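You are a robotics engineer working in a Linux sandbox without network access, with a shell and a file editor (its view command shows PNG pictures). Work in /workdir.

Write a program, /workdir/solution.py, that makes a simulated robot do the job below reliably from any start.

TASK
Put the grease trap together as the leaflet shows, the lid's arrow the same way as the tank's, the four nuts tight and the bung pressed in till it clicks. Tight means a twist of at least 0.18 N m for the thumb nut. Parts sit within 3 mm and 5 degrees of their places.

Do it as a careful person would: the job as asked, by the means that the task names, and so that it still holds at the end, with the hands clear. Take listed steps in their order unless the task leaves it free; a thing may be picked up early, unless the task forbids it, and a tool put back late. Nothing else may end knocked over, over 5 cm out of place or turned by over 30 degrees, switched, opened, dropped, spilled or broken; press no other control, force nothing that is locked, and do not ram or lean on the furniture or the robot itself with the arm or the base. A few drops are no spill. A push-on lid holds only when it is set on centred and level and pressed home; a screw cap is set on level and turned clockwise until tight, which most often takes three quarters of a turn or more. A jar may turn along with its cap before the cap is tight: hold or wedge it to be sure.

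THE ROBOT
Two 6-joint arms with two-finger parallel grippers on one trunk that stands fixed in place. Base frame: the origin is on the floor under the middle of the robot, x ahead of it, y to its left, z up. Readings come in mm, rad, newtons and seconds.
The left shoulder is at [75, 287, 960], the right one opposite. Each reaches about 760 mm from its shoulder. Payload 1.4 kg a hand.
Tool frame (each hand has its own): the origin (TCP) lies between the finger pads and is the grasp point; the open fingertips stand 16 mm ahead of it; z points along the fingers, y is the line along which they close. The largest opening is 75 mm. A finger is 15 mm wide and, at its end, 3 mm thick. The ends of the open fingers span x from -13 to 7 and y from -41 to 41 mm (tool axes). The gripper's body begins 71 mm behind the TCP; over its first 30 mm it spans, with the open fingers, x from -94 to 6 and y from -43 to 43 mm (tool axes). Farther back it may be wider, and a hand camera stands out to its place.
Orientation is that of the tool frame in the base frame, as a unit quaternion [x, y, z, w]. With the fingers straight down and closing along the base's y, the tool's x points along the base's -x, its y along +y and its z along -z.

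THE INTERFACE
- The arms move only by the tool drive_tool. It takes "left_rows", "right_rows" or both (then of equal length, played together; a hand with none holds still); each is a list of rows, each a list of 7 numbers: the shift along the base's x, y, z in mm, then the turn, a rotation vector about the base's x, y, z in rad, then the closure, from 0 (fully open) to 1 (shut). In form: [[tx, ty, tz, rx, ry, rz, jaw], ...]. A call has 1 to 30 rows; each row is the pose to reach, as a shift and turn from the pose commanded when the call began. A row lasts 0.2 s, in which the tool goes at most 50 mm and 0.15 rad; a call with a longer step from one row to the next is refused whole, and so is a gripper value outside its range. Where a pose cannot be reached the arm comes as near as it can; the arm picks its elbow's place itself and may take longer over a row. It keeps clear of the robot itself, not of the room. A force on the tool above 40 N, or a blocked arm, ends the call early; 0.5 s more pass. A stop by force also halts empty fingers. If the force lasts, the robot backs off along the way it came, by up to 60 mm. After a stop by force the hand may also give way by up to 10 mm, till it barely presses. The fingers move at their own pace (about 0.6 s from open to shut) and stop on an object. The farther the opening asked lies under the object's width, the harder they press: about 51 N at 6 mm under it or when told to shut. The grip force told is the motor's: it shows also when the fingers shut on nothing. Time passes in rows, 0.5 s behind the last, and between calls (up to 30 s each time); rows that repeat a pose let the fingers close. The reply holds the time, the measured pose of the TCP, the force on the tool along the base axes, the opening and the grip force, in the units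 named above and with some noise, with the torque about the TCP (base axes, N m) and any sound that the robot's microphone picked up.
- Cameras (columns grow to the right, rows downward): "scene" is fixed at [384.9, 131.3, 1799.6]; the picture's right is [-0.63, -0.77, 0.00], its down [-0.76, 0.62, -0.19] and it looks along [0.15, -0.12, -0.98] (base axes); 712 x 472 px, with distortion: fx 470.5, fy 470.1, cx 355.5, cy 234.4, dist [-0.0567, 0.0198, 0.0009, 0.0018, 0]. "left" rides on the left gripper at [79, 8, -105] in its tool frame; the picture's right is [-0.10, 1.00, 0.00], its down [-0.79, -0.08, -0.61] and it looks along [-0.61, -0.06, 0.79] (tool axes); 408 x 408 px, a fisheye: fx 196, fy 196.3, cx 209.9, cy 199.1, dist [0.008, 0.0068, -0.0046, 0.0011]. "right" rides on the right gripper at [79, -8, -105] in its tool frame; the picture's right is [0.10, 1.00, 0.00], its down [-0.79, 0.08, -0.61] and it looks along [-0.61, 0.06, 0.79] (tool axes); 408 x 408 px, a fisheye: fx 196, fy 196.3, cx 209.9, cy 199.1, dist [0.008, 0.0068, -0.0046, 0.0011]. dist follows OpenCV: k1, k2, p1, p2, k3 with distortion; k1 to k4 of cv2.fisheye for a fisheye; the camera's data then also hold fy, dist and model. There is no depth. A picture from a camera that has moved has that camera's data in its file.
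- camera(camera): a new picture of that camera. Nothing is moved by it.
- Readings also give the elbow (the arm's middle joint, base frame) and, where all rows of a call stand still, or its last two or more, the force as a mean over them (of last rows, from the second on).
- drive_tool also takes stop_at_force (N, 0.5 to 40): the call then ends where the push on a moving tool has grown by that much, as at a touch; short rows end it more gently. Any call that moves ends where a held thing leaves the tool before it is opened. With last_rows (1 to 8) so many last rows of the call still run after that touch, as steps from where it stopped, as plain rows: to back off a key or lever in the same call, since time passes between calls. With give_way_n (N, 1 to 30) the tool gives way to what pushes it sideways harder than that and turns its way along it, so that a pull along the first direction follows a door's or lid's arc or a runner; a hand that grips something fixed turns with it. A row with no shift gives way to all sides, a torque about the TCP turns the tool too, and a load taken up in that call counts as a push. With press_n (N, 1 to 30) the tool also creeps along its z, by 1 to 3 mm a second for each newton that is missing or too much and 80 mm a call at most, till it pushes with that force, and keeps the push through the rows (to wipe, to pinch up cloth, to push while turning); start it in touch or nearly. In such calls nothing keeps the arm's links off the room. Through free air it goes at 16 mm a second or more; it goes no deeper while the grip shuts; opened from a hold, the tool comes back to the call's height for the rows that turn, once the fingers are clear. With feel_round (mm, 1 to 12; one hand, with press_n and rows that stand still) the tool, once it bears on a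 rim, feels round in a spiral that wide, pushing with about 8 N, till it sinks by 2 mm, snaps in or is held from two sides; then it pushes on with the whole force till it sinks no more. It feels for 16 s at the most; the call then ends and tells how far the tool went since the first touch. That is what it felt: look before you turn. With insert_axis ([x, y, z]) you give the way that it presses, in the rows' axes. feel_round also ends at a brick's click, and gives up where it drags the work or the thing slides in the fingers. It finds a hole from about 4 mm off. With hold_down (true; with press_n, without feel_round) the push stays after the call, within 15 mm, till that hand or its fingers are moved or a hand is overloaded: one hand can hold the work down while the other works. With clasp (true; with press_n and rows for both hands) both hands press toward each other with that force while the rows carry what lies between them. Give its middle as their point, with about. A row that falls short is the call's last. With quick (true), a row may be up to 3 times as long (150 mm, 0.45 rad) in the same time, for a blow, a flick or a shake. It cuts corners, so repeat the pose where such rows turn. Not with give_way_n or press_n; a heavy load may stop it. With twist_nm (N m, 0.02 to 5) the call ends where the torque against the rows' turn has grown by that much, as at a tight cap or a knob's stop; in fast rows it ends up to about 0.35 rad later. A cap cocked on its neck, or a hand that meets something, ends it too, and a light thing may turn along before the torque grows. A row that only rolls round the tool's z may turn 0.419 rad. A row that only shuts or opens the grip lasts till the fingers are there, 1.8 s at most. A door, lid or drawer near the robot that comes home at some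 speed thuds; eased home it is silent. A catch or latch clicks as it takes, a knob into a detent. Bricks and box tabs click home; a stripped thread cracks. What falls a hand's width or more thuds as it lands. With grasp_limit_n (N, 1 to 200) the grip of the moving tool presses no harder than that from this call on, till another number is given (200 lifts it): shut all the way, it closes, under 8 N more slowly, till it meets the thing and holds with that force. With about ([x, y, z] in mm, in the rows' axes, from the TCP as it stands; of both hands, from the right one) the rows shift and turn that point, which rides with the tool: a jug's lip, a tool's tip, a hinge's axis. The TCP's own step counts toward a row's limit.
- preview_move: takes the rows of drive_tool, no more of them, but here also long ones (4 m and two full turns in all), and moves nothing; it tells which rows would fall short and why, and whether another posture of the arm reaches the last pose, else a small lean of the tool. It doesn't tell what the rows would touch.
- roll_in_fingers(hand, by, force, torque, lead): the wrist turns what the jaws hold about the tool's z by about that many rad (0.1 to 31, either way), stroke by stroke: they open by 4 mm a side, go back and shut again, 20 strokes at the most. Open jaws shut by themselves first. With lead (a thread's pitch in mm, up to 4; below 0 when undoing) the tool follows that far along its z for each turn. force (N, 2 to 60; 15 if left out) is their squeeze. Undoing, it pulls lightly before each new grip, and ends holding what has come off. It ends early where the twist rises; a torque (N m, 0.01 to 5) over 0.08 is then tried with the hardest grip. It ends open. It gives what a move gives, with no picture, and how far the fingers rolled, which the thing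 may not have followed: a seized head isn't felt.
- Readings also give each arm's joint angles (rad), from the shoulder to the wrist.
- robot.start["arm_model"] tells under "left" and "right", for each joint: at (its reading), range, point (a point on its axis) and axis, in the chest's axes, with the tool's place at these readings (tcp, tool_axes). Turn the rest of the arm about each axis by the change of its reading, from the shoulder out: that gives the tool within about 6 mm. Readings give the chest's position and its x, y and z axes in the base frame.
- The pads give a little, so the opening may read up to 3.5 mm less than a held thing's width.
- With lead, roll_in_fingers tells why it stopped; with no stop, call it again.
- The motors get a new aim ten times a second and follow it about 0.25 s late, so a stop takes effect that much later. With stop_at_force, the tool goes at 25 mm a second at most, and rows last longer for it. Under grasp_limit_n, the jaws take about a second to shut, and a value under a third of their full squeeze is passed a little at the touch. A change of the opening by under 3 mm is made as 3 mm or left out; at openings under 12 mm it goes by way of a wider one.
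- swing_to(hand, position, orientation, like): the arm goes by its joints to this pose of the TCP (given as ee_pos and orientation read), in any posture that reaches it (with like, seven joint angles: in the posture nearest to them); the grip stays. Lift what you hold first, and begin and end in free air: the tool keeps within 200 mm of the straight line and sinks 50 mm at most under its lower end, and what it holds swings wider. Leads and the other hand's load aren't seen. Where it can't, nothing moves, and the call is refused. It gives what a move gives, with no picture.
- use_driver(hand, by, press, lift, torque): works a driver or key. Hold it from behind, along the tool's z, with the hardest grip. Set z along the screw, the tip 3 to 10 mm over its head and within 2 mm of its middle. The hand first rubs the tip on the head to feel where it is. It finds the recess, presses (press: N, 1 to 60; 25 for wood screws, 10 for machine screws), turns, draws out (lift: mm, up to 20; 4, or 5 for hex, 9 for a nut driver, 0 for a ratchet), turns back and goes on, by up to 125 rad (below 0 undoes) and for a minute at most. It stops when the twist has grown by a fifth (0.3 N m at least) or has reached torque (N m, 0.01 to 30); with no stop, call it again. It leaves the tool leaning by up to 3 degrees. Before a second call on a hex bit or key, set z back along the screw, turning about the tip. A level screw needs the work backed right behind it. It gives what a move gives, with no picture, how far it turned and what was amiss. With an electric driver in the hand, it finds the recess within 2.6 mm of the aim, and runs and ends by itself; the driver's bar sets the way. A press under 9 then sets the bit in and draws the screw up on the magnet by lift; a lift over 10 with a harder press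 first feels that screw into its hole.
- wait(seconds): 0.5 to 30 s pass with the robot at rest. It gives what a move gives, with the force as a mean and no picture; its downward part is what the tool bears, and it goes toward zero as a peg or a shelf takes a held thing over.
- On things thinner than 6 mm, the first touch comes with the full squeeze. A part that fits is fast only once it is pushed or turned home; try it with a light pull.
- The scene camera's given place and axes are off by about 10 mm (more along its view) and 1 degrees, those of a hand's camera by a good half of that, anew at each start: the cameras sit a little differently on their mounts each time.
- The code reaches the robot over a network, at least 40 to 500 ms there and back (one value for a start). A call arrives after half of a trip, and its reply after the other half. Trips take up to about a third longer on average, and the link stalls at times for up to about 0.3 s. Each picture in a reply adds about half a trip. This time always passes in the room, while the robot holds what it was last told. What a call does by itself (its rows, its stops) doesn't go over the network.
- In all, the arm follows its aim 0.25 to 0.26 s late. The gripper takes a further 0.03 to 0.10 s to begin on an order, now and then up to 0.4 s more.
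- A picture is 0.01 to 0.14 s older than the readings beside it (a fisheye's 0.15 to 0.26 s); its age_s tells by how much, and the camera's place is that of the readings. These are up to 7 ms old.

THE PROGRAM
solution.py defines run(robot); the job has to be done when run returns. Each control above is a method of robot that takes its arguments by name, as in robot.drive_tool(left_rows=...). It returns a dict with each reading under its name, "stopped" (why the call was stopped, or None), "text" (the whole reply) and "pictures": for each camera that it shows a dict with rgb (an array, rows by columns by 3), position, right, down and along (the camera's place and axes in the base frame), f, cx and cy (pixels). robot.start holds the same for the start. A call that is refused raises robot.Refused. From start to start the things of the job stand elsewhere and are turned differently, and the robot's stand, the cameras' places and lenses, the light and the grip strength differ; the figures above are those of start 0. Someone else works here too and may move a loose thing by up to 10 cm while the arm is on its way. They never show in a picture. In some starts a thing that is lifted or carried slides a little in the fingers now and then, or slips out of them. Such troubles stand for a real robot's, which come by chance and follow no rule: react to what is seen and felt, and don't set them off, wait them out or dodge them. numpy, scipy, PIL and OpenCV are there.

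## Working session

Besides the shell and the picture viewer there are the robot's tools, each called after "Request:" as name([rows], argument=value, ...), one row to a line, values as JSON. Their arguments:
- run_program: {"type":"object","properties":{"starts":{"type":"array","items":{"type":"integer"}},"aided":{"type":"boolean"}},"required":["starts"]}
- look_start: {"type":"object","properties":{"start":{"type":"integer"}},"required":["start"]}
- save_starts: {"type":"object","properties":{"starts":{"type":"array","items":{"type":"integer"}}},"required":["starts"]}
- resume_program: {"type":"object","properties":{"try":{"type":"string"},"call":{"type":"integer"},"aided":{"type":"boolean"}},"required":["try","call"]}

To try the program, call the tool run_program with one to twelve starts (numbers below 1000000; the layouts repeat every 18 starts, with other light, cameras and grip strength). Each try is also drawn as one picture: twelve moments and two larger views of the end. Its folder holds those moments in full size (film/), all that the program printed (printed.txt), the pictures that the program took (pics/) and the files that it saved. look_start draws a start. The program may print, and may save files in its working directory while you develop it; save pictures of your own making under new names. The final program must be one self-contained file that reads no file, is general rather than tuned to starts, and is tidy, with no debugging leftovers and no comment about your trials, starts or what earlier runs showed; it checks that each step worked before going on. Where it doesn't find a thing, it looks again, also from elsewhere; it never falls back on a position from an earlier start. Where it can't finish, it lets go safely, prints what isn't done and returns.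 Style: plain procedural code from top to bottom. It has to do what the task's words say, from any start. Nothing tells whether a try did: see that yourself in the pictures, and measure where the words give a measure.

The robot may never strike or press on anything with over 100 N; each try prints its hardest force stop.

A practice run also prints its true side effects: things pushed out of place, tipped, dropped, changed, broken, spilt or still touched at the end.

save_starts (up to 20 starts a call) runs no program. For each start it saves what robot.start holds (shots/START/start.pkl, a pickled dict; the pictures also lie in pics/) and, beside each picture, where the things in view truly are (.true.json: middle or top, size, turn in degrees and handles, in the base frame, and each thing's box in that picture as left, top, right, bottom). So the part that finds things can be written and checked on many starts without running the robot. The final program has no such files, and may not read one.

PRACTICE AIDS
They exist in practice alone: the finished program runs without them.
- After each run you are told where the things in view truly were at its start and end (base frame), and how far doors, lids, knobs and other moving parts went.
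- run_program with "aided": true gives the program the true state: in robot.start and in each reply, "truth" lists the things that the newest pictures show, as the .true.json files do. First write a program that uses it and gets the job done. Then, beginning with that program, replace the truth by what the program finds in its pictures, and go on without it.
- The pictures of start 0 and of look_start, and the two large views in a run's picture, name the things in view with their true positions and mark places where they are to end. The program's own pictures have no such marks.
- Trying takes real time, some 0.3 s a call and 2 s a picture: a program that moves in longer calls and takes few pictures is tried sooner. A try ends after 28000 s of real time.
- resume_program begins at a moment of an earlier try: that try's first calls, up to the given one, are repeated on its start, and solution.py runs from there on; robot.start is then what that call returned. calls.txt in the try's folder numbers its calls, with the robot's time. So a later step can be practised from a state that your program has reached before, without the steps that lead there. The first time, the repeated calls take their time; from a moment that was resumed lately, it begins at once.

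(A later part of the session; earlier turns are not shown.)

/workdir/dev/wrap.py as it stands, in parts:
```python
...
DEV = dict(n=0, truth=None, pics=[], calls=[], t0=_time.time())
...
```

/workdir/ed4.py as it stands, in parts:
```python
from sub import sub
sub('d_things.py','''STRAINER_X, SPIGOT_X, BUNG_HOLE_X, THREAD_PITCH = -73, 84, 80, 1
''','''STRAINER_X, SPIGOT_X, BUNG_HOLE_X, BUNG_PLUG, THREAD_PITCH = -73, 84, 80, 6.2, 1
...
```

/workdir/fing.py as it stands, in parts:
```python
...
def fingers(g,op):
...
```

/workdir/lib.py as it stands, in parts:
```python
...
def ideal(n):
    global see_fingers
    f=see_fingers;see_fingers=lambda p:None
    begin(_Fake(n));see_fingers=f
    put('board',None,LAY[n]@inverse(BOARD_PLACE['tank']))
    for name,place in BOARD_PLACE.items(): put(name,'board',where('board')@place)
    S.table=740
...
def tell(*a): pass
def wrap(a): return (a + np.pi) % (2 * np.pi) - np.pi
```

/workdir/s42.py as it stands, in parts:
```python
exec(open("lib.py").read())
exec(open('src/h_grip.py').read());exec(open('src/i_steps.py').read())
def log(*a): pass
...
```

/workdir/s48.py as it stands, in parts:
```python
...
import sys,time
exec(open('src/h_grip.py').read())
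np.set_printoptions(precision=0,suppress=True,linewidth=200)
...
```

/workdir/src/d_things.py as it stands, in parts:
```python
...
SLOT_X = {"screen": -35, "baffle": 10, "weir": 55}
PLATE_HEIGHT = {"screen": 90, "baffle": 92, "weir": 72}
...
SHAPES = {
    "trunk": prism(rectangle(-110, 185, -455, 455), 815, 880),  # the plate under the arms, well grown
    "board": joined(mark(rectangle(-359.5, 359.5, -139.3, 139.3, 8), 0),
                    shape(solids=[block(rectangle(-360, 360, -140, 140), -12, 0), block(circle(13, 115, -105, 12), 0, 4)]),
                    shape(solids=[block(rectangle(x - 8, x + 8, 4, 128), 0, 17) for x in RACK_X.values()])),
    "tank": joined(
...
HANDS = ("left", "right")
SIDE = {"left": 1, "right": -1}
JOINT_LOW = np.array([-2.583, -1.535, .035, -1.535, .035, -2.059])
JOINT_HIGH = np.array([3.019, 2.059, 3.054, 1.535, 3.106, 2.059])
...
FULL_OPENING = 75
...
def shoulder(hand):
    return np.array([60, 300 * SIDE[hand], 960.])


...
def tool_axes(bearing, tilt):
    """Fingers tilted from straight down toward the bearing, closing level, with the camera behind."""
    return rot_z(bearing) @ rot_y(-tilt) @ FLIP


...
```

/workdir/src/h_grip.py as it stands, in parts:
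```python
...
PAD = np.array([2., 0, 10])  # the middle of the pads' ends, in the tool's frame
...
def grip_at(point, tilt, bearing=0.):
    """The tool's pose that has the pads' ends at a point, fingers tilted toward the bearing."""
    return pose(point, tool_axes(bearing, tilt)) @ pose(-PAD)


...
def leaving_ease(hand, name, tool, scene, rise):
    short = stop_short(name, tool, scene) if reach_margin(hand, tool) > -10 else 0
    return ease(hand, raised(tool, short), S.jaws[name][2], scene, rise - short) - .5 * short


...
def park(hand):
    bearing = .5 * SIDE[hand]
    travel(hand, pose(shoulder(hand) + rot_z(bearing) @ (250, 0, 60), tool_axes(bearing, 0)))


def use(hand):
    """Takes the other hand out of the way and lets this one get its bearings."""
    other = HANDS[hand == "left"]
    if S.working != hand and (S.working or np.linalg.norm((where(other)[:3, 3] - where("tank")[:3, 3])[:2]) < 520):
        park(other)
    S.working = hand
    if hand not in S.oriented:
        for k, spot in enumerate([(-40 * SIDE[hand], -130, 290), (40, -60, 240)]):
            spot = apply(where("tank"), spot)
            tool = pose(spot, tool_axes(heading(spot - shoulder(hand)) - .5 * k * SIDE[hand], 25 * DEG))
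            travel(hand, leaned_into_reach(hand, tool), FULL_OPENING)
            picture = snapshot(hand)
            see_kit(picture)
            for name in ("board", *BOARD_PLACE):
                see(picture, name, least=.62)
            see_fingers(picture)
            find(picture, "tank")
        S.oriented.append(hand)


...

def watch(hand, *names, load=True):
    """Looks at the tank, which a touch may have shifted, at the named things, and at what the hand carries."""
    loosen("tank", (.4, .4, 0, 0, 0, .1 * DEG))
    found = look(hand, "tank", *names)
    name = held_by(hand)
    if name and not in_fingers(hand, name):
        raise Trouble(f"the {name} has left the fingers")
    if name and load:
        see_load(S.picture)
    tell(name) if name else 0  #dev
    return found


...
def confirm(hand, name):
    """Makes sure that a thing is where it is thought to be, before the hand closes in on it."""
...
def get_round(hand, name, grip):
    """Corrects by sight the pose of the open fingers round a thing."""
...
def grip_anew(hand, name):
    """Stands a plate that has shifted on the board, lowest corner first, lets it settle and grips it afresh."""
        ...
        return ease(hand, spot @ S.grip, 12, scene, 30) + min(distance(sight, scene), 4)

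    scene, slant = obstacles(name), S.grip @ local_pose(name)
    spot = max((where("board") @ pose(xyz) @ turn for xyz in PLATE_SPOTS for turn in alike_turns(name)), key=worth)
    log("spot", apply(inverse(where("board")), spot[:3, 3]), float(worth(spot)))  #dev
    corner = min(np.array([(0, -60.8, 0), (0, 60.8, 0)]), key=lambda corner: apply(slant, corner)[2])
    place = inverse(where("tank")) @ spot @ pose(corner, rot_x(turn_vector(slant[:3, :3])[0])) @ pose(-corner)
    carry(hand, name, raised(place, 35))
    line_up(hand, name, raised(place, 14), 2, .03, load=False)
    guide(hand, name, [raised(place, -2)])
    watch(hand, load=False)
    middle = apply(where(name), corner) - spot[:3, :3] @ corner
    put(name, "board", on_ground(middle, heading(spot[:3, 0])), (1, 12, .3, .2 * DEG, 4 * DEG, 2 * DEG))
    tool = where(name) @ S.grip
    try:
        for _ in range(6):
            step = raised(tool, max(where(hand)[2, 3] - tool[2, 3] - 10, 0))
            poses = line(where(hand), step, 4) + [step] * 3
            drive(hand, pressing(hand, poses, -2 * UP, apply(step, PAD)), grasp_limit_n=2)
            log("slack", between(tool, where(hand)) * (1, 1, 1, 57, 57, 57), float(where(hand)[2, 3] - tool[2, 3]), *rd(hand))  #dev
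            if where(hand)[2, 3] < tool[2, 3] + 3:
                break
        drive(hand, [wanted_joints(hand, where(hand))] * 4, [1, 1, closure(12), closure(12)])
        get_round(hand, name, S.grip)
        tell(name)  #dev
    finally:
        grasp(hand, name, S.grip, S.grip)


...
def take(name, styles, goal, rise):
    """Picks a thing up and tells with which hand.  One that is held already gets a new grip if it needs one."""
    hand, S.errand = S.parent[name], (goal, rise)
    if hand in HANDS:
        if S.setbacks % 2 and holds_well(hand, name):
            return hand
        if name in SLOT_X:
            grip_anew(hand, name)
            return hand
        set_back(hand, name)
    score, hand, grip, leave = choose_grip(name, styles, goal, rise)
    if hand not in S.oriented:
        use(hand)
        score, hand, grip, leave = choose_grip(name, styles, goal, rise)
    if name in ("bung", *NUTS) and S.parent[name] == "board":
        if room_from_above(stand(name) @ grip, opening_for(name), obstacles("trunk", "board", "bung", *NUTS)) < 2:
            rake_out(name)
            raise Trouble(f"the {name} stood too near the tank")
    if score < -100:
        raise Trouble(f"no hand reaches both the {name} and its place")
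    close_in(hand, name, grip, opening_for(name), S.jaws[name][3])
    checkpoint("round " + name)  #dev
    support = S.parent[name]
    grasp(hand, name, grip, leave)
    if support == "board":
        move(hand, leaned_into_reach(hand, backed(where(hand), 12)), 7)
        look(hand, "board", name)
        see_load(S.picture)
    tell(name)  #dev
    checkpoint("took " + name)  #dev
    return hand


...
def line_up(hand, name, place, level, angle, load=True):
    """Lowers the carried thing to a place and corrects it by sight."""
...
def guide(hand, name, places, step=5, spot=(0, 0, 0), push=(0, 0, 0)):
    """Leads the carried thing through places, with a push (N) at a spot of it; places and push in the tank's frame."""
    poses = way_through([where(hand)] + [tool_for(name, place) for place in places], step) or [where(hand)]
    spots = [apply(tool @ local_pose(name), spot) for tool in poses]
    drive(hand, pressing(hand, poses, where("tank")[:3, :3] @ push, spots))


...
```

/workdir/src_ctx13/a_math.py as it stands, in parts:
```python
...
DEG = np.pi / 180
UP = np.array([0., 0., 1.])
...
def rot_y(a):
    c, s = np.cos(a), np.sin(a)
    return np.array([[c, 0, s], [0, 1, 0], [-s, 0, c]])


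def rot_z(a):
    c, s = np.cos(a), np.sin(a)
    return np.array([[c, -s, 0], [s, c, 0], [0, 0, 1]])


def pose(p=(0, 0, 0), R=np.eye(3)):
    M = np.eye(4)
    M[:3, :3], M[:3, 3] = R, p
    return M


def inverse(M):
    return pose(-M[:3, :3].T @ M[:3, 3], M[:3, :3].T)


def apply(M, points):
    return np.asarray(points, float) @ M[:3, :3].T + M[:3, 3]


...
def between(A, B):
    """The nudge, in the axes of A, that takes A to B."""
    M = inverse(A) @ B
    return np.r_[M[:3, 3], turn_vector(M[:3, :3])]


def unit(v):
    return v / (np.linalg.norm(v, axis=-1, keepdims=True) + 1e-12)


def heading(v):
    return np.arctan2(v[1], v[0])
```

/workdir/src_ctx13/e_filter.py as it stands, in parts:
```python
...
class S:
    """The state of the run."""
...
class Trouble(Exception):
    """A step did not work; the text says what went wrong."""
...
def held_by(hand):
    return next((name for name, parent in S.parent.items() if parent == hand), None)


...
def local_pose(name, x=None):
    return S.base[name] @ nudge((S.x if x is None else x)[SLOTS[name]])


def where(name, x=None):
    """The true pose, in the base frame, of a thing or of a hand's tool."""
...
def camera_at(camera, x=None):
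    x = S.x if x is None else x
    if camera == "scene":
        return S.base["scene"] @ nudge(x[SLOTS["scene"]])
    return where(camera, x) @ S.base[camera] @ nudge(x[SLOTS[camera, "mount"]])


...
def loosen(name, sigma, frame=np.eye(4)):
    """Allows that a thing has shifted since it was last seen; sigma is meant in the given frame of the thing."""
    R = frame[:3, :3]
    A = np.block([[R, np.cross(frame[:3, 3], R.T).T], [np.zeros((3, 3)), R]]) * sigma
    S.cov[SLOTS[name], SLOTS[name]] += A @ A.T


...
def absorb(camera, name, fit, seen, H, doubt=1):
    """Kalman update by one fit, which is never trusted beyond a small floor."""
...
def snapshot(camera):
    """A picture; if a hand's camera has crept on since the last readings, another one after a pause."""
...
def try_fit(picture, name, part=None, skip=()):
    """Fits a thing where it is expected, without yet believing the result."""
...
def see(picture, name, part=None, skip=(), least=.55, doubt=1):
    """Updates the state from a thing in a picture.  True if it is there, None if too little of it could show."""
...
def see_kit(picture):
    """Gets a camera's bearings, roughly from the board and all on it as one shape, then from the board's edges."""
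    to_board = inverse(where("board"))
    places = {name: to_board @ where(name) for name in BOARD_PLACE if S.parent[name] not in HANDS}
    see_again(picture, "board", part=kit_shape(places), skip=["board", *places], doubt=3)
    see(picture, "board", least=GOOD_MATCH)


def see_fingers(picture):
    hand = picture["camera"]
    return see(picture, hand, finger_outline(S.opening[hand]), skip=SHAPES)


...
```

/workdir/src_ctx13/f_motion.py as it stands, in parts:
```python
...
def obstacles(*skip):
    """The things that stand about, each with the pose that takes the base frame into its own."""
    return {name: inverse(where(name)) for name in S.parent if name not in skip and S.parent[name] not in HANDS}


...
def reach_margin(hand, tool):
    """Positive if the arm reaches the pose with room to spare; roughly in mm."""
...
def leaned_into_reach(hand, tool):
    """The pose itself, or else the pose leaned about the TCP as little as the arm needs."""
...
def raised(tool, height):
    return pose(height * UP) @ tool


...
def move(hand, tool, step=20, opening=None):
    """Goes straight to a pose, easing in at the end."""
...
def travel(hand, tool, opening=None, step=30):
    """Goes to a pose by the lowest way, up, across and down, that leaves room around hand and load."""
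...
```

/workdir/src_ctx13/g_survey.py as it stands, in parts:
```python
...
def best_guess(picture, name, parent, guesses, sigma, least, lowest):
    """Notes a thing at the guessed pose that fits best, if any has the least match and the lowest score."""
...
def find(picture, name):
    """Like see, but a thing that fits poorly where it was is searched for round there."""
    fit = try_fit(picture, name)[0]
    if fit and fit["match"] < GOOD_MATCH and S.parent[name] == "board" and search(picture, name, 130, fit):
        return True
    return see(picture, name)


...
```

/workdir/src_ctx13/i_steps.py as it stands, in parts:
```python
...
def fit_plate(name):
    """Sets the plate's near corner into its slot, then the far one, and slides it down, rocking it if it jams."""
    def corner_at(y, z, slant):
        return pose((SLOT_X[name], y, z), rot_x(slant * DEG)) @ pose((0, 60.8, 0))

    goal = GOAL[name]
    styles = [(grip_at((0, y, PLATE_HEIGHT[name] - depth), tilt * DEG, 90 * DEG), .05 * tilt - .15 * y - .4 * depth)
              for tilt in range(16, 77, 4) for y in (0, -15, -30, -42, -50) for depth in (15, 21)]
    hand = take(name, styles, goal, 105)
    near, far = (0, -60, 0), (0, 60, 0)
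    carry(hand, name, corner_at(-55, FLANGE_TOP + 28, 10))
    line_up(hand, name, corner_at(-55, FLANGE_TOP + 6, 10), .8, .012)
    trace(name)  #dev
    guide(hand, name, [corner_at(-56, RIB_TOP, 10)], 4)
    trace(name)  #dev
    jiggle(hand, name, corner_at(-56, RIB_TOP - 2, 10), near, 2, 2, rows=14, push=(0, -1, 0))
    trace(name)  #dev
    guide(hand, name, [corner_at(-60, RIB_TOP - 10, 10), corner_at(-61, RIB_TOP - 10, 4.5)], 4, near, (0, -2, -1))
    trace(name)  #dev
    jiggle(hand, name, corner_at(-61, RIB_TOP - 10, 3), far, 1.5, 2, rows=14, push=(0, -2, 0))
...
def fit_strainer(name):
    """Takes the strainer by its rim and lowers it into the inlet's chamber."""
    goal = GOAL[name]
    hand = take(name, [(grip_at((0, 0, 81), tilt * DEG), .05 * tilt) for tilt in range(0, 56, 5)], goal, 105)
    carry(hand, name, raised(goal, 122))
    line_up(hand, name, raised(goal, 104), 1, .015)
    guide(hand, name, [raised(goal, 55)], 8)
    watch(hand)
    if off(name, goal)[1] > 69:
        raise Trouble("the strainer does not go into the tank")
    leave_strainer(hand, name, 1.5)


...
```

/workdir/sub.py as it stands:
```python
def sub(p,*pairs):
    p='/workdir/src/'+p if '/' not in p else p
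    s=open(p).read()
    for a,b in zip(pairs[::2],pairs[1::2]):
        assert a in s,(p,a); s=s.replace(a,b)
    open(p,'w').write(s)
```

```bash
cd /workdir && cat src/c_vision.py && sed -n 1,103p src/b_shapes.py
```

```text
# ---------------------------------------------------------------- edges in pictures

def camera_pose(picture):
    u, _, v = np.linalg.svd(np.column_stack([picture["right"], picture["down"], picture["along"]]))
    return pose(picture["position"], u @ v)


def project(picture, X):
    """Pixels of points given in the camera's frame."""
    k = picture["dist"]
    if picture.get("model") == "fisheye":
        r = np.hypot(X[..., 0], X[..., 1]) + 1e-9
        t = np.arctan2(r, X[..., 2])
        s = t * np.polyval([k[3], k[2], k[1], k[0], 1], t * t) / r
        x, y = X[..., 0] * s, X[..., 1] * s
    else:
        a, b = X[..., 0] / X[..., 2], X[..., 1] / X[..., 2]
        r2 = a * a + b * b
        s = np.polyval([k[4], k[1], k[0], 1], r2)
        x = a * s + 2 * k[2] * a * b + k[3] * (r2 + 2 * a * a)
        y = b * s + k[2] * (r2 + 2 * b * b) + 2 * k[3] * a * b
    return np.stack([picture["cx"] + picture["f"] * x, picture["cy"] + picture["fy"] * y], -1)


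def hidden(points, solids, margin):
    """Which points (camera frame) lie behind one of the solids, grown by the margin."""
    if not solids or not len(points):
        return np.zeros(len(points), bool)
    planes = np.vstack(solids)
    first = np.cumsum([0] + [len(s) for s in solids[:-1]])
    slope = points @ planes[:, :3].T + 1e-9
    t = (margin - planes[:, 3]) / slope
    enter = np.maximum.reduceat(np.where(slope < 0, t, 0), first, axis=1)
    leave = np.minimum.reduceat(np.where(slope > 0, t, 1), first, axis=1)
    return (enter < leave).any(1)


def in_picture(picture, X, uv, border=6):
    height, width = picture["rgb"].shape[:2]
    inside = (uv > border).all(-1) & (uv < (width - border, height - border)).all(-1)
    if picture.get("model") == "fisheye":
        return inside & (np.hypot(uv[..., 0] - picture["cx"], uv[..., 1] - picture["cy"]) < 1.09 * picture["f"])
    return inside & (X[..., 2] > 0)


def visible_samples(picture, part, M, blockers, spacing=3.):
    """The samples of a shape at pose M (camera frame) that should show, about `spacing` pixels apart."""
    seen = placed(M, part)
    e = seen["edges"]
    X, kind = e[:, :3], e[:, 15]
    sight, scale = -unit(X), picture["f"] / np.linalg.norm(X, axis=1)
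    face1, face2 = (sight * e[:, 6:9]).sum(1), (sight * e[:, 9:12]).sum(1)
    contour = np.where(kind == PRINTED, face1 > .08, face1 * face2 < 0)
    crease = (kind == SHARP) & (np.minimum(face1 * e[:, 12], face2 * e[:, 13]) * scale > 2.5)
    uv = project(picture, X)
    step = (project(picture, X + .1 * e[:, 3:6]) - uv) * 10
    pixels = np.linalg.norm(step, axis=1) * e[:, 14]
    ids = np.flatnonzero((contour | crease) & in_picture(picture, X, uv))
    ids = ids[np.diff(np.floor(np.cumsum(pixels[ids]) / spacing), prepend=0) > 0]
    ids = ids[~hidden(X[ids], seen["solids"], -.25)]
    ids = ids[~hidden(X[ids], blockers, 0)]
    normal = unit(step[ids]) @ [[0, 1], [-1, 0]]
    outward = np.where(kind[ids, None] == PRINTED, 0, e[ids, 6:9]) + e[ids, 9:12]
    normal *= np.sign(((project(picture, X[ids] + .1 * outward) - uv[ids]) * normal).sum(1) + 1e-12)[:, None]
    jacobian = np.stack([((project(picture, apply(M @ nudge(d), part["edges"][ids, :3])) - uv[ids]) * normal).sum(1)
                         for d in np.eye(6) * 1e-4], 1) * 1e4
    return {"ids": ids, "uv": uv[ids], "normal": normal, "jacobian": jacobian,
            "colour": e[ids, 16:19] * contour[ids, None], "weight": np.where(contour[ids], 1, .6)}


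def edge_peaks(picture, samples, reach):
    """Offsets (pixels) and strengths of the edges that cross each sample's normal."""
    if "float" not in picture:
        picture["float"] = picture["rgb"].astype(np.float32)
    r = np.arange(-reach - 3, reach + 3.01, .5)
    normal = samples["normal"][:, None]
    line = samples["uv"][:, None] + r[:, None] * normal
    profile = 0
    for k in (-1.6, -.55, .55, 1.6):
        at = (line + k * normal @ [[0, 1], [-1, 0]]).astype(np.float32)
        profile = profile + cv2.remap(picture["float"], at, None, cv2.INTER_LINEAR, borderMode=cv2.BORDER_REPLICATE) / 4
    slope = gaussian_filter1d(profile, 1.3, axis=1, order=1) * 2
    signed = np.maximum(-(slope * samples["colour"][:, None]).sum(2), 0)
    e = np.where(samples["colour"].any(1)[:, None], signed, np.linalg.norm(slope, axis=2))
    before, here, after = e[:, 5:-7], e[:, 6:-6], e[:, 7:-5]
    peak = (here > before) & (here >= after)
    offset = r[6:-6] + np.where(peak, .25 * (after - before) / (2 * here - before - after + 1e-6), 0)
    strongest = cv2.dilate(e, np.ones((1, 17), np.uint8))[:, 6:-6]
    strength = peak * here ** 2 / (here ** 2 + 5. ** 2) * np.sqrt(here / (strongest + 1e-6))
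    order = np.argsort(-strength, axis=1)[:, :3 + reach // 2]
    return np.take_along_axis(offset, order, 1), np.take_along_axis(strength, order, 1)


def edge_odds(offset, strength, shift, blur, reach):
    """How much likelier than clutter each peak is for a sample that lies `shift` along its normal."""
    clutter = (strength.sum(-1, keepdims=True) + 1) / (2 * reach + 6)
    return strength * np.exp(-.5 * ((offset - shift) / blur) ** 2) / (2.5 * blur * clutter)


def search_edges(picture, samples, mean, cov):
    """Tries many nudges around the expected one and gives the best few that differ."""
    J = samples["jacobian"]
    spread = np.sqrt(np.quantile(((J @ cov) * J).sum(1), .97))
    reach = int(np.clip(3.5 * spread + 3, 5, 60))
    offset, strength = edge_peaks(picture, samples, reach)
    grid = np.arange(-reach, reach + .01, .5)
    prior, metric, worth = np.linalg.inv(cov), J.T @ J / len(J), min(.3, 60 / len(J))
    tries = mean + np.vstack([np.zeros(6), RANDOM.multivariate_normal(np.zeros(6), 1.5 * cov, 3000)])
    blur = max(spread / 4, 1.2)
    for level in range(12):
        odds = edge_odds(offset[:, None], strength[:, None], grid[None, :, None], blur, reach).sum(2)
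        table = np.pad(np.log(.4 + odds) * samples["weight"][:, None], ((0, 0), (1, 1)), constant_values=-.5)
        cells = np.clip(np.rint(2 * (tries @ J.T + reach)).astype(int) + 1, 0, len(grid) + 1)
        score = worth * table[np.arange(len(J)), cells].sum(1) - .5 * (((tries - mean) @ prior) * (tries - mean)).sum(1)
        order, best = np.argsort(-score)[:600], []
        while len(order) and len(best) < 12:
            best.append(tries[order[0]])
            apart = tries[order] - best[-1]
            order = order[((apart @ metric) * apart).sum(1) > (1.2 * blur) ** 2]
        if blur <= 1.2 and level >= 2:
            break
        local = np.linalg.inv(prior + metric / (.6 * blur) ** 2)
        steps = RANDOM.multivariate_normal(np.zeros(6), local, 120) * np.linspace(0, 1.3, 120)[:, None]
        tries = (np.array(best)[:, None] + steps).reshape(-1, 6)
        blur = max(blur * .75, 1.2)
    return best[:4]


def refine_edges(picture, part, expected, M, prior, blockers):
    """Settles the pose M on the nearest edges; None if too little of the shape shows."""
    for blurs in ((1.6, 1.3, 1.1, 1.), (.9, .8, .7, .7, .7)):
        samples = visible_samples(picture, part, M, blockers)
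        J, step = samples["jacobian"], np.zeros(6)
        if len(J) < 8:
            return None
        offset, strength = edge_peaks(picture, samples, 5)
        worth, away = min(.3, 60 / len(J)), between(expected, M)
        for blur in blurs:
            odds = edge_odds(offset, strength, (J @ step)[:, None], blur, 5)
            match = odds.sum(1) / (.4 + odds.sum(1))
            target = (odds * offset).sum(1) / (odds.sum(1) + 1e-9)
            weight = match * samples["weight"] * worth / .5 ** 2
            information = (J.T * weight) @ J
            pull = (J.T * weight) @ target
            step = np.linalg.solve(information + prior, pull - prior @ away)
        M = M @ nudge(step)
    away = between(expected, M)
    return {"pose": M, "information": information, "pull": pull - information @ step, "count": len(J),
            "match": np.average(match, weights=samples["weight"]), "samples": samples,
            "residual": target - J @ step, "matches": match,
            "score": worth * np.log(.4 + odds.sum(1)) @ samples["weight"] - .5 * away @ prior @ away}


def fit_shape(picture, part, expected, cov, blockers):
    """Finds a shape near its expected pose (camera frame); cov is that of a nudge in its own axes."""
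    samples = visible_samples(picture, part, expected, blockers, 4.)
    if len(samples["ids"]) < 8:
        return None
    prior = np.linalg.inv(cov)
    fits = [refine_edges(picture, part, expected, expected @ nudge(v), prior, blockers)
            for v in search_edges(picture, samples, np.zeros(6), cov)]
    return max(filter(None, fits), key=lambda fit: fit["score"], default=None)


# ---------------------------------------------------------------- shapes
# A shape has edge samples, to be found in pictures, and convex solids, which hide and obstruct.
# Sample columns: point, tangent, normals of both faces, widths of both faces, length, kind, colour.

SHARP, SMOOTH, PRINTED = 0, 1, 2
ANY, RED, ORANGE = (0, 0, 0), (1, -.6, -.4), (.8, 0, -.8)
YELLOW, BLUE, DARK, LIGHT = (.5, .5, -1), (-1, 0, 1), (-.58, -.58, -.58), (.58, .58, .58)


def edge(a, b, n1, n2, w1, w2, kind, colour):
    length = np.linalg.norm(b - a)
    count = int(length / 2.03) + 1
    points = a + np.outer((np.arange(count) + .5) / count, b - a)
    rest = np.r_[(b - a) / length, n1, n2, w1, w2, length / count, kind, colour]
    return np.hstack([points, np.tile(rest, (count, 1))])


def rectangle(x0, x1, y0, y1, radius=0):
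    corners = []
    for k, (x, y) in enumerate([(x1 - radius, y1 - radius), (x0 + radius, y1 - radius),
                                (x0 + radius, y0 + radius), (x1 - radius, y0 + radius)]):
        for a in (k + np.linspace(0, 1, 6 if radius else 1)) * np.pi / 2:
            corners.append((x + radius * np.cos(a), y + radius * np.sin(a)))
    return np.array(corners)


def circle(radius, x=0, y=0, sides=28):
    a = np.arange(sides) * 2 * np.pi / sides
    return np.c_[x + radius * np.cos(a), y + radius * np.sin(a)]


def outline_edges(outline, z0, z1, colour=ANY, top=True, bottom=True, upright=True, rim=99):
    """Edges of an upright prism; a clockwise outline is a hole, and z0 == z1 is a printed mark."""
    ring = np.c_[outline, np.zeros(len(outline))]
    along = np.roll(ring, -1, 0) - ring
    size = np.linalg.norm(along, axis=1)
    out = np.cross(unit(along), UP)
    rim = min(rim, np.ptp(outline, axis=0).min())
    parts = []
    for k, a in enumerate(ring):
        b = a + along[k]
        if top:
            kind = PRINTED if z0 == z1 else SHARP
            parts.append(edge(a + z1 * UP, b + z1 * UP, UP, out[k], rim, z1 - z0, kind, colour))
        if bottom and z1 > z0:
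            parts.append(edge(a + z0 * UP, b + z0 * UP, -UP, out[k], rim, z1 - z0, SHARP, colour))
        if upright and z1 > z0:
            kind = SMOOTH if out[k] @ out[k - 1] > .8 else SHARP
            parts.append(edge(a + z0 * UP, a + z1 * UP, out[k - 1], out[k], size[k - 1], size[k], kind, colour))
    return np.vstack(parts)


def hull(points):
    planes = ConvexHull(points).equations
    return planes[np.unique(planes.round(4), axis=0, return_index=True)[1]]


def block(outline, z0, z1):
    return hull([(x, y, z) for x, y in outline for z in (z0, z1)])


def shape(edges=(), solids=()):
    return {"edges": np.vstack([np.zeros((0, 19)), *edges]), "solids": list(solids)}


def prism(outline, z0, z1, colour=ANY, **which):
    return shape([outline_edges(outline, z0, z1, colour, **which)],
                 [block(outline[::2] if len(outline) > 20 else outline, z0, z1)])


def mark(outline, z, colour=ANY):
    return shape([outline_edges(outline, z, z, colour)])


def rim(outline, z0, z1, width=99):
    return shape([outline_edges(outline[::-1], z0, z1, bottom=False, upright=False, rim=width)])


def walls(x0, y0, x1, y1, z0, z1):
    """Four solids that leave the middle, 2 * x0 by 2 * y0, free."""
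    return shape(solids=[block(rectangle(*r), z0, z1) for r in
                         [(x0, x1, -y1, y1), (-x1, -x0, -y1, y1), (-x1, x1, y0, y1), (-x1, x1, -y1, -y0)]])


def plate(height, colour=ANY):
    """A thin plate; its corners count several times, as they alone show its height when it is seen edge-on."""
    part = prism(rectangle(-1.5, 1.5, -60.8, 60.8), 0, height, colour)
    edges = part["edges"]
    corners = edges[abs(edges[:, 3]) > .9] * np.r_[0, np.ones(13), 2, np.ones(4)]
    return shape([edges, *[corners] * 3], part["solids"])


def placed(M, part):
    edges, R = part["edges"].copy(), M[:3, :3]
    edges[:, :12] = (edges[:, :12].reshape(-1, 3) @ R.T).reshape(-1, 12)
    edges[:, :3] += M[:3, 3]
    return shape([edges], [planes @ inverse(M) for planes in part["solids"]])


def joined(*parts):
    return shape([p["edges"] for p in parts], [s for p in parts for s in p["solids"]])
```

```bash
cd /workdir && cat > s66.py <<'E'
from lib import *
log=lambda *a:None
import lib; lib.log=log
for n in range(18):
    ideal(n); T=where('tank')
    print('%2d'%n,T[:2,3].round(),round(heading(T[:3,0])/DEG),end=' ')
    for hand in HANDS:
        other=HANDS[hand=='left']; spot=apply(T,(0,-40,160))
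        bearing=heading(spot-shoulder(hand))-.3*SIDE[hand]
        r=[round(reach_margin(hand,pose(spot,rot_z(bearing-np.pi/2))@grip_at((0,-30,70),t*DEG,90*DEG))) for t in (30,50,70)]
        way=(spot-shoulder(other))*(1,1,0)
        d=max(170,np.linalg.norm(way)-540)
        tcp=spot-unit(way)*d+100*UP
        m=reach_margin(other,pose(tcp,tool_axes(heading(way),50*DEG)))
        ang=abs(wrap(heading(way)-bearing-SIDE[hand]*np.pi/2))/DEG
        print('|',hand,'hold',r,'view d %d m %d ang %d'%(d,m,ang),end=' ')
    print()
E
export OMP_NUM_THREADS=1 OPENBLAS_NUM_THREADS=1; python3 s66.py; grep -h "plan \(screen\|baffle\|weir\)" runs/059*/dev.txt runs/060*/dev.txt runs/058*/dev.txt | awk '{print $3,$5,$12}' | tr '\n' ';' | cut -c1-1500; grep -h "plan screen" runs/060*/dev.txt | head -3; cat dev/wrap.py
```

```text
 0 [565. -80.] -93 | left hold [-33, 51, 130] view d 170 m 116 ang 8 | right hold [38, 122, 169] view d 170 m 155 ang 8 
 1 [463. 373.] -46 | left hold [126, 121, 68] view d 205 m 68 ang 19 | right hold [-165, -81, -6] view d 170 m -22 ang 19 
 2 [470. 382.] -41 | left hold [126, 131, 74] view d 216 m 68 ang 20 | right hold [-174, -90, -16] view d 170 m -11 ang 20 
 3 [480. 370.] -51 | left hold [126, 135, 77] view d 213 m 68 ang 20 | right hold [-171, -87, -13] view d 170 m -7 ang 20 
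 4 [446. 362.] -46 | left hold [125, 103, 58] view d 187 m 68 ang 17 | right hold [-148, -64, 11] view d 170 m -40 ang 17 
 5 [561. -44.] -90 | left hold [-12, 72, 152] view d 170 m 128 ang 7 | right hold [28, 112, 179] view d 170 m 172 ang 7 
 6 [584. -67.] -95 | left hold [-38, 46, 125] view d 170 m 139 ang 9 | right hold [19, 103, 184] view d 170 m 151 ang 9 
 7 [451. 395.] -43 | left hold [126, 113, 64] view d 218 m 68 ang 21 | right hold [-176, -92, -18] view d 170 m -29 ang 21 
 8 [491. 412.] -50 | left hold [121, 153, 89] view d 254 m 68 ang 25 | right hold [-210, -126, -52] view d 170 m 10 ang 25 
 9 [569. -61.] -93 | left hold [-26, 59, 138] view d 170 m 128 ang 8 | right hold [28, 112, 179] view d 170 m 162 ang 8 
10 [462. 369.] -41 | left hold [126, 122, 69] view d 201 m 68 ang 19 | right hold [-160, -76, -1] view d 170 m -21 ang 19 
11 [445. -15.] -87 | left hold [76, 159, 133] view d 170 m 47 ang 9 | right hold [93, 175, 115] view d 170 m 69 ang 9 
12 [466. 373.] -50 | left hold [126, 122, 69] view d 208 m 68 ang 20 | right hold [-167, -83, -8] view d 170 m -20 ang 20 
13 [452. 374.] -43 | left hold [126, 111, 63] view d 200 m 68 ang 19 | right hold [-160, -76, -1] view d 170 m -31 ang 19 
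14 [472. 393.] -37 | left hold [126, 136, 78] view d 226 m 68 ang 22 | right hold [-184, -100, -26] view d 170 m -6 ang 22 
15 [451. 365.] -46 | left hold [126, 108, 61] view d 192 m 68 ang 18 | right hold [-153, -69, 6] view d 170 m -34 ang 18 
16 [489. 391.] -48 | left hold [124, 148, 85] view d 235 m 68 ang 22 | right hold [-192, -108, -34] view d 170 m 5 ang 22 
17 [450. 365.] -42 | left hold [126, 109, 61] view d 191 m 68 ang 18 | right hold [-152, -68, 7] view d 170 m -34 ang 18 
screen left 60.00;screen left 48.00;baffle left 28.00;weir left 36.00;screen left 72.00;screen left 72.00;baffle left 32.00;weir left take;screen left 76.00;screen left 76.00;baffle left take;weir left 60.00;screen left 72.00;screen left 60.00;baffle left 32.00;weir left take;screen left 72.00;screen left 72.00;baffle left 40.00;weir left 52.00;screen left 72.00;screen left 72.00;baffle left 36.00;weir left 48.00;screen right 32.00;screen right 32.00;baffle right 28.00;weir right 28.00;screen right 40.00;screen right 44.00;baffle right 40.00;weir right 32.00;screen right 36.00;screen right 32.00;baffle right 32.00;weir right 28.00;screen right 32.00;screen right 36.00;baffle right 36.00;weir right 32.00;screen right 28.00;screen right 28.00;baffle right 20.00;weir right 16.00;screen left 72.00;screen left 76.00;baffle left take;weir left 56.00;screen left 60.00;screen left 60.00;screen left 28.00;screen left take;screen left 24.00;screen left 20.00;screen left 32.00;screen left 72.00;screen left 72.00;baffle left 40.00;weir left 52.00;screen left 72.00;screen left 72.00;baffle left 36.00;weir left 36.00;screen right 32.00;screen right 32.00;baffle right 32.00;weir right 28.00;screen left 72.00;screen left 72.00;baffle left 36.00;weir left 36.00;screen left 72.00;screen left 72.00;baffle left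 44.00;weir left 52.00;screen right 36.00;screen right 40.00;baffle right 36.00;weir right 32.00;screen right 32.00;screen right 32.00;baffle right 32.00;weir right 28.00;screen left 72.00
[0] plan screen -3.06 left lean 0.0 [  0. -42.  75.] 60.00 take reach/room 21 7.40 short 20 leave reach/room [50, 109] -0.70
[4] plan screen -5.45 left lean 0.0 [  0. -42.  75.] 60.00 take reach/room 15 7.50 short 20 leave reach/room [48, 105] -0.70
[66] plan screen 15.16 left lean 0.0 [ 0.  0. 69.] 28.00 take reach/room 92 2.30 short 0 leave reach/room [181, 138] 12.60


# ================================================================ development harness (not in the final program)
import pickle as _pk, time as _time, copy as _copy, traceback as _tb, base64 as _b64, zlib as _zl
np.set_printoptions(precision=1, suppress=True, linewidth=220)
DEV = dict(n=0, truth=None, pics=[], calls=[], t0=_time.time())
def _state(): return _copy.deepcopy({k: v for k, v in vars(S).items() if not k.startswith('__') and k not in ('robot', 'picture', 'reply')})
class _Proxy:
    def __init__(s, r): s.r = r; s.start = r.start; s.Refused = r.Refused
    def __getattr__(s, name):
        f = getattr(s.r, name)
        def call(**k):
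            out = f(**k); DEV['n'] += 1
            if out.get('truth') and name == 'camera': DEV['truth'] = out['truth']
            if name == 'camera':
                DEV['pics'].append(dict(n=DEV['n'], cam=k['camera'], pic={a: b for a, b in out['pictures'][k['camera']].items() if a != 'rgb'}, png=cv2.imencode('.png', out['pictures'][k['camera']]['rgb'])[1], state=_state(), truth=out.get('truth'), fits=[], note=DEV.get('note')))
            else:
                DEV['calls'].append(dict(n=DEV['n'], name=name, k=k, out={a: b for a, b in out.items() if a not in ('pictures', 'truth')}, note=DEV.get('note')))
                for l in out['text'].split('\n'):
                    if not any(l.startswith(p) for p in ('stops so far', 'time_s', 'left_', 'right_', 'chest', 'left joints allow', 'right joints allow')) and l.strip(): log('!!', l[:260])
            return out
        return call
_lines = []
def log(*a):
    s = '[%d] ' % DEV['n'] + ' '.join(('%.2f' % x) if isinstance(x, float) else str(x) for x in a); _lines.append(s)
    open('dev.txt', 'a').write(s + '\n')
_tf0 = try_fit
def try_fit(picture, name, *a, **k):
    fit, seen, H = _tf0(picture, name, *a, **k)
    if DEV['pics']: DEV['pics'][-1]['fits'].append(dict(name=name, seen=seen, **({k: fit[k] for k in ('pose', 'match', 'count', 'matches', 'information', 'score')} | {'uv': fit['samples']['uv']} if fit else {})))
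    return fit, seen, H
_see0 = see
def see(picture, name, *a, **k):
    before = inverse(camera_at(picture['camera'])) @ where(name)
    r = _see0(picture, name, *a, **k)
    f = DEV['pics'][-1]['fits'][-1] if DEV['pics'] and DEV['pics'][-1]['fits'] else {}
    log('  see', picture['camera'], name, r, *((f['count'], float(f['match'])) if 'count' in f else ()), between(before, inverse(camera_at(picture['camera'])) @ where(name)) * [1, 1, 1, 57.3, 57.3, 57.3])
    return r
_TN = dict(tank='tank', screen='screen', baffle='baffle', weir='weir', strainer='strainer', pipe='pipe', lid='lid', bung='bung', nut='nut')
_HH = dict(tank=66, screen=45, baffle=46, weir=36, strainer=46, pipe=40, lid=16, bung=12.5, nut=9)
def truth_of(name):
    key = name.split()[0]; c = [t for t in DEV['truth'] or [] if key in t['name'] and 'leaflet' not in t['name']]
    if not c: return None
    p = apply(where(name), (0, 0, _HH[key]))
    return min(c, key=lambda t: np.linalg.norm(np.array(t['centre']) - p))
def tell(name):
    """truth and belief, both in the tank's frame"""
    t, k = truth_of(name), truth_of('tank') or DEV.get('tank')
    if t is None or k is None: return log('  truth', name, 'not shown')
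    DEV['tank'] = k; W = pose(k['centre'][:2] + [752], rot_z(k['yaw'] * DEG)); M = inverse(where('tank')) @ where(name)
    log('  truth', name, apply(inverse(W), t['centre']) - (0, 0, _HH[name.split()[0]]), 'yaw', t['yaw'] - k['yaw'], 'tilt', t['tilt'], '| belief', apply(M, (0, 0, _HH[name.split()[0]])) - (0, 0, _HH[name.split()[0]]), 'yaw %.1f tilt %.1f' % (heading(M[:3, 0]) / DEG, np.arccos(min(M[2, 2], 1)) / DEG))
def checkpoint(label):
    DEV['note'] = label; log('== ' + label, 't=%.0f real=%.0f' % (S.reply['time_s'], _time.time() - DEV['t0']))
    _pk.dump(_state(), open('ck_%d.pkl' % DEV['n'], 'wb'))
RESUME = None
def resumed(robot):
    if RESUME is None: return False
    for k, v in _pk.loads(_zl.decompress(_b64.b64decode(RESUME[1]))).items(): setattr(S, k, v)
    S.robot = robot; DEV['n'] = RESUME[0]; take_reply(robot.wait(seconds=.5)); return True
def _dev_run(main):
    def run(robot):
        robot = _Proxy(robot); DEV['truth'] = robot.start.get('truth')
        try: main(robot)
        except BaseException as e:
            log('EXC', _tb.format_exc()[-1500:]); print('EXC', repr(e))
        log('end real=%.0f' % (_time.time() - DEV['t0']))
        _pk.dump(dict(pics=DEV['pics'], calls=DEV['calls']), open('log.pkl', 'wb'))
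    return run
def rd(hand): 
    r=S.reply;return 'F',np.array(r[hand+'_contact_force']),'T',np.array(r[hand+'_wrist_torque'])*100,'open',r[hand+'_opening'],'grip',r[hand+'_finger_force'],'lag',trailing(hand)*1e3
def rel(name,to='tank'):
    M=inverse(where(to))@where(name);return M[:3,3],'tilt',np.arctan2(M[:2,2],M[2,2])/DEG
_att0=attempt
def attempt(what,*a):
    S.step=what; r=_att0(what,*a)
    if DEV.get('stop')==what: raise SystemExit
    return r
_ck0=checkpoint
def checkpoint(label):
    S.done=label.startswith('done '); _ck0(label)
    DEV['nt']=DEV.get('nt',0)+label.startswith('trouble')
    if DEV.get('stop')==label or DEV['nt']>=DEV.get('troubles',99): raise SystemExit
def resumed_at(robot,steps):
    if not resumed(robot): return 0
    return [s[0] for s in steps].index(S.step)+S.done
_begin0=begin
def begin(robot): return _begin0(robot) if RESUME is None else None
_res0=resumed
def resumed(robot):
    r=_res0(robot)
    if r and not hasattr(S,'closed'):
        S.closed=S.parent['lid']=='tank' and S.step!='lid'
        if S.closed: put('lid','tank',where('tank')@GOAL['lid'],np.zeros(6))
    if r and not hasattr(S,'jaws'):
        S.jaws=dict(JAWS); S.first_axes={k:where('board')[:3,:3] for k in S.drawn_from}
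    return r
def trace(name):
    hand=S.parent[name]; c=apply(inverse(where('tank')@GOAL[name])@where(name),[(0,-60.8,0),(0,60.8,0)])+(0,0,18)
    log('  trace',c.ravel(),*rd(hand)[:2])
    if DEV.get('trace'): S.robot.camera(camera=hand); tell(name)
```

```bash
cd /workdir && cp -r src src_ctx14 && cat sub.py && python3 - <<'E'
from sub import sub
import re
s=open('src/h_grip.py').read()
a=s.index('def use(hand):'); b=s.index('def watch(')
new='''def look_round(hand, tool):
    """Goes to a viewpoint and gets the hand's bearings from all that stands in view."""
    travel(hand, leaned_into_reach(hand, tool), FULL_OPENING)
    picture = snapshot(hand)
    see_kit(picture)
    for name in obstacles("trunk"):
        see(picture, name, least=.62)
    see_fingers(picture)
    find(picture, "tank")
    return picture


def use(hand):
    """Takes the other hand out of the way and lets this one get its bearings."""
    if S.working != hand and (S.working or np.linalg.norm((where(OTHER[hand]) - where("tank"))[:2, 3]) < 520):
        park(OTHER[hand])
    S.working = hand
    if hand not in S.oriented:
        for k, spot in enumerate([(-40 * SIDE[hand], -130, 290), (40, -60, 240)]):
            spot = apply(where("tank"), spot)
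            look_round(hand, pose(spot, tool_axes(heading(spot - shoulder(hand)) - .5 * k * SIDE[hand], 25 * DEG)))
        S.oriented.append(hand)


def in_fingers(hand, name):
    return S.jaw[hand] > .99 and S.jaws[name][1][0] < S.opening[hand] < S.jaws[name][1][1]


def holds_well(hand, name):
    """Whether the carried thing still lies in the fingers so that it can be brought to its place."""
    goal, rise = S.errand
    grip = inverse(local_pose(name))
    shift = np.linalg.norm(between(S.grip, grip) * (1, 1, 1, 57, 57, 57))
    firm = apply(grip, PAD)[2] < PLATE_HEIGHT[name] - 3 if name in SLOT_X else shift < 13
    planned, now = (leaving_ease(hand, name, where("tank") @ goal @ M, obstacles(name), rise) for M in (S.grip, grip))
    log("  holds", float(shift), apply(grip, PAD), float(planned), float(now))  #dev
    return shift < 4 or firm and now > planned - 12


def see_load(picture):
    """Checks that the carried thing lies in the fingers as before, and notes it if it has slid down or swung."""
    hand = picture["camera"]
    name, before, change = held_by(hand), S.cov.copy(), None
    still, pads = try_fit(picture, name)[0], inverse(local_pose(name)) @ pose(PAD)
    slide = (0, 0, min(7, SHAPES[name]["edges"][:, 2].max() / 5), 0, 0, 0)
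    swing = (2, .1, 2, .1 * DEG, (2.5 + np.hypot(*pads[:2, 3]) / 15) * DEG, .1 * DEG)
    top = still["score"] if still else 0
    for sigma, frame, doubt in ((slide, np.eye(4), 3), (swing, pads, 10)):
        loosen(name, sigma, frame)
        fit, seen, H = try_fit(picture, name)
        log("  load", name, *["(%d %.2f %.1f %s)" % (f["count"], f["match"], f["score"], between(seen, f["pose"]) * (1, 1, 1, 57, 57, 57)) for f in (still, fit) if f])  #dev
        if fit and fit["match"] > .6 and fit["score"] - doubt > top:
            step = between(seen, fit["pose"]) * (1, 1, 1, 60, 60, 60)
            if step[2] < -1.5 or sigma is swing and np.linalg.norm(step) > 2:
                top, change = fit["score"] - doubt, (S.cov.copy(), fit, seen, H)
    S.cov = change[0] if change else before
    if change:
        log("  SLID", between(change[2], change[1]["pose"]) * (1, 1, 1, 57, 57, 57))  #dev
        absorb(hand, name, *change[1:])
        tell(name)  #dev
        if not holds_well(hand, name):
            raise Trouble(f"the {name} has shifted in the fingers")


def show_plate(hand, name):
    """A hand's camera sees its plate only edge on, so the other hand's camera looks how it lies in the fingers."""
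    other, spot = OTHER[hand], apply(where("tank"), (0, -40, 165))
    facing = rot_z(heading(spot - shoulder(hand)) - .3 * SIDE[hand] - np.pi / 2)
    move(hand, leaned_into_reach(hand, raised(where(hand), .7 * (spot - where(name)[:3, 3])[2])))
    travel(hand, leaned_into_reach(hand, pose(spot, facing) @ inverse(local_pose(name))))
    confirm(hand, "tank")
    way = (spot - shoulder(other)) * (1, 1, 0)
    viewpoint = spot - unit(way) * max(170, np.linalg.norm(way) - 540) + 100 * UP
    try:
        for tilt in (25, 50):
            picture = look_round(other, pose(viewpoint, tool_axes(heading(way), tilt * DEG)))
        watch(hand)
        still, pads, before = try_fit(picture, name)[0], inverse(local_pose(name)) @ pose(PAD), local_pose(name)  #dev
        log("shown", *((still["count"], float(still["match"]), float(still["score"]), between(inverse(camera_at(other)) @ where(name), still["pose"]) * (1, 1, 1, 57, 57, 57)) if still else ()))  #dev
        still, pads = try_fit(picture, name)[0], inverse(local_pose(name)) @ pose(PAD)
        swung = [where(name) @ pads @ pose(R=rot_y(angle * DEG)) @ inverse(pads) for angle in range(-48, 49, 16)]
        best_guess(picture, name, hand, swung, (.3, 8, 8, 6 * DEG, .5 * DEG, .5 * DEG), .62, still["score"] + 8 if still else 0)
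        log("  SLID", between(before, local_pose(name)) * (1, 1, 1, 57, 57, 57)) if abs(before - local_pose(name)).max() > 1e-6 else 0  #dev
        tell(name)  #dev
    finally:
        park(other)
    if not holds_well(hand, name):
        raise Trouble(f"the {name} has shifted in the fingers")


'''
s=s[:a]+new+s[b:]
open('src/h_grip.py','w').write(s)
sub('h_grip.py','''    if name and load:
''','''    if name and load and name not in SLOT_X:
''','''        if S.setbacks % 2 and holds_well(hand, name):
            return hand
        if name in SLOT_X:
            grip_anew(hand, name)
            return hand
''','''        if name in SLOT_X and not holds_well(hand, name):
            grip_anew(hand, name)
        if name in SLOT_X or S.setbacks % 2 and holds_well(hand, name):
            return hand
''','''    if support == "board":
        move''','''    if support == "board" and name not in SLOT_X:
        move''','''    line_up(hand, name, raised(place, 14), 2, .03, load=False)
    guide(hand, name, [raised(place, -2)])
    watch(hand, load=False)
''','''    line_up(hand, name, raised(place, 14), 2, .03)
    guide(hand, name, [raised(place, -2)])
    watch(hand)
''','''        get_round(hand, name, S.grip)
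        tell(name)  #dev
''','''        get_round(hand, "tank", inverse(where("tank")) @ tool)
        tell(name)  #dev
''')
sub('d_things.py','''SIDE = {"left": 1, "right": -1}
''','''SIDE, OTHER = {"left": 1, "right": -1}, {"left": "right", "right": "left"}
''')
sub('i_steps.py','''    near, far = (0, -60, 0), (0, 60, 0)
''','''    near, far = (0, -60, 0), (0, 60, 0)
    show_plate(hand, name)
''','''    watch(hand, load=False)
    corners''','''    watch(hand)
    corners''','''        watch(hand, load=False)
        log("down"''','''        watch(hand)
        log("down"''')
E
cat > dev/x4.py <<'E'
DEV['troubles']=4; DEV['stop']='screen'
E
python3 build.py dev/x4.py; python3 chk.py | grep -v "unused local"
```

```text
def sub(p,*pairs):
    p='/workdir/src/'+p if '/' not in p else p
    s=open(p).read()
    for a,b in zip(pairs[::2],pairs[1::2]):
        assert a in s,(p,a); s=s.replace(a,b)
    open(p,'w').write(s)
unused globals ['run', 'solid_table']
S never set set() S never read set()
lines 2142 longest 132 >125: 4
```

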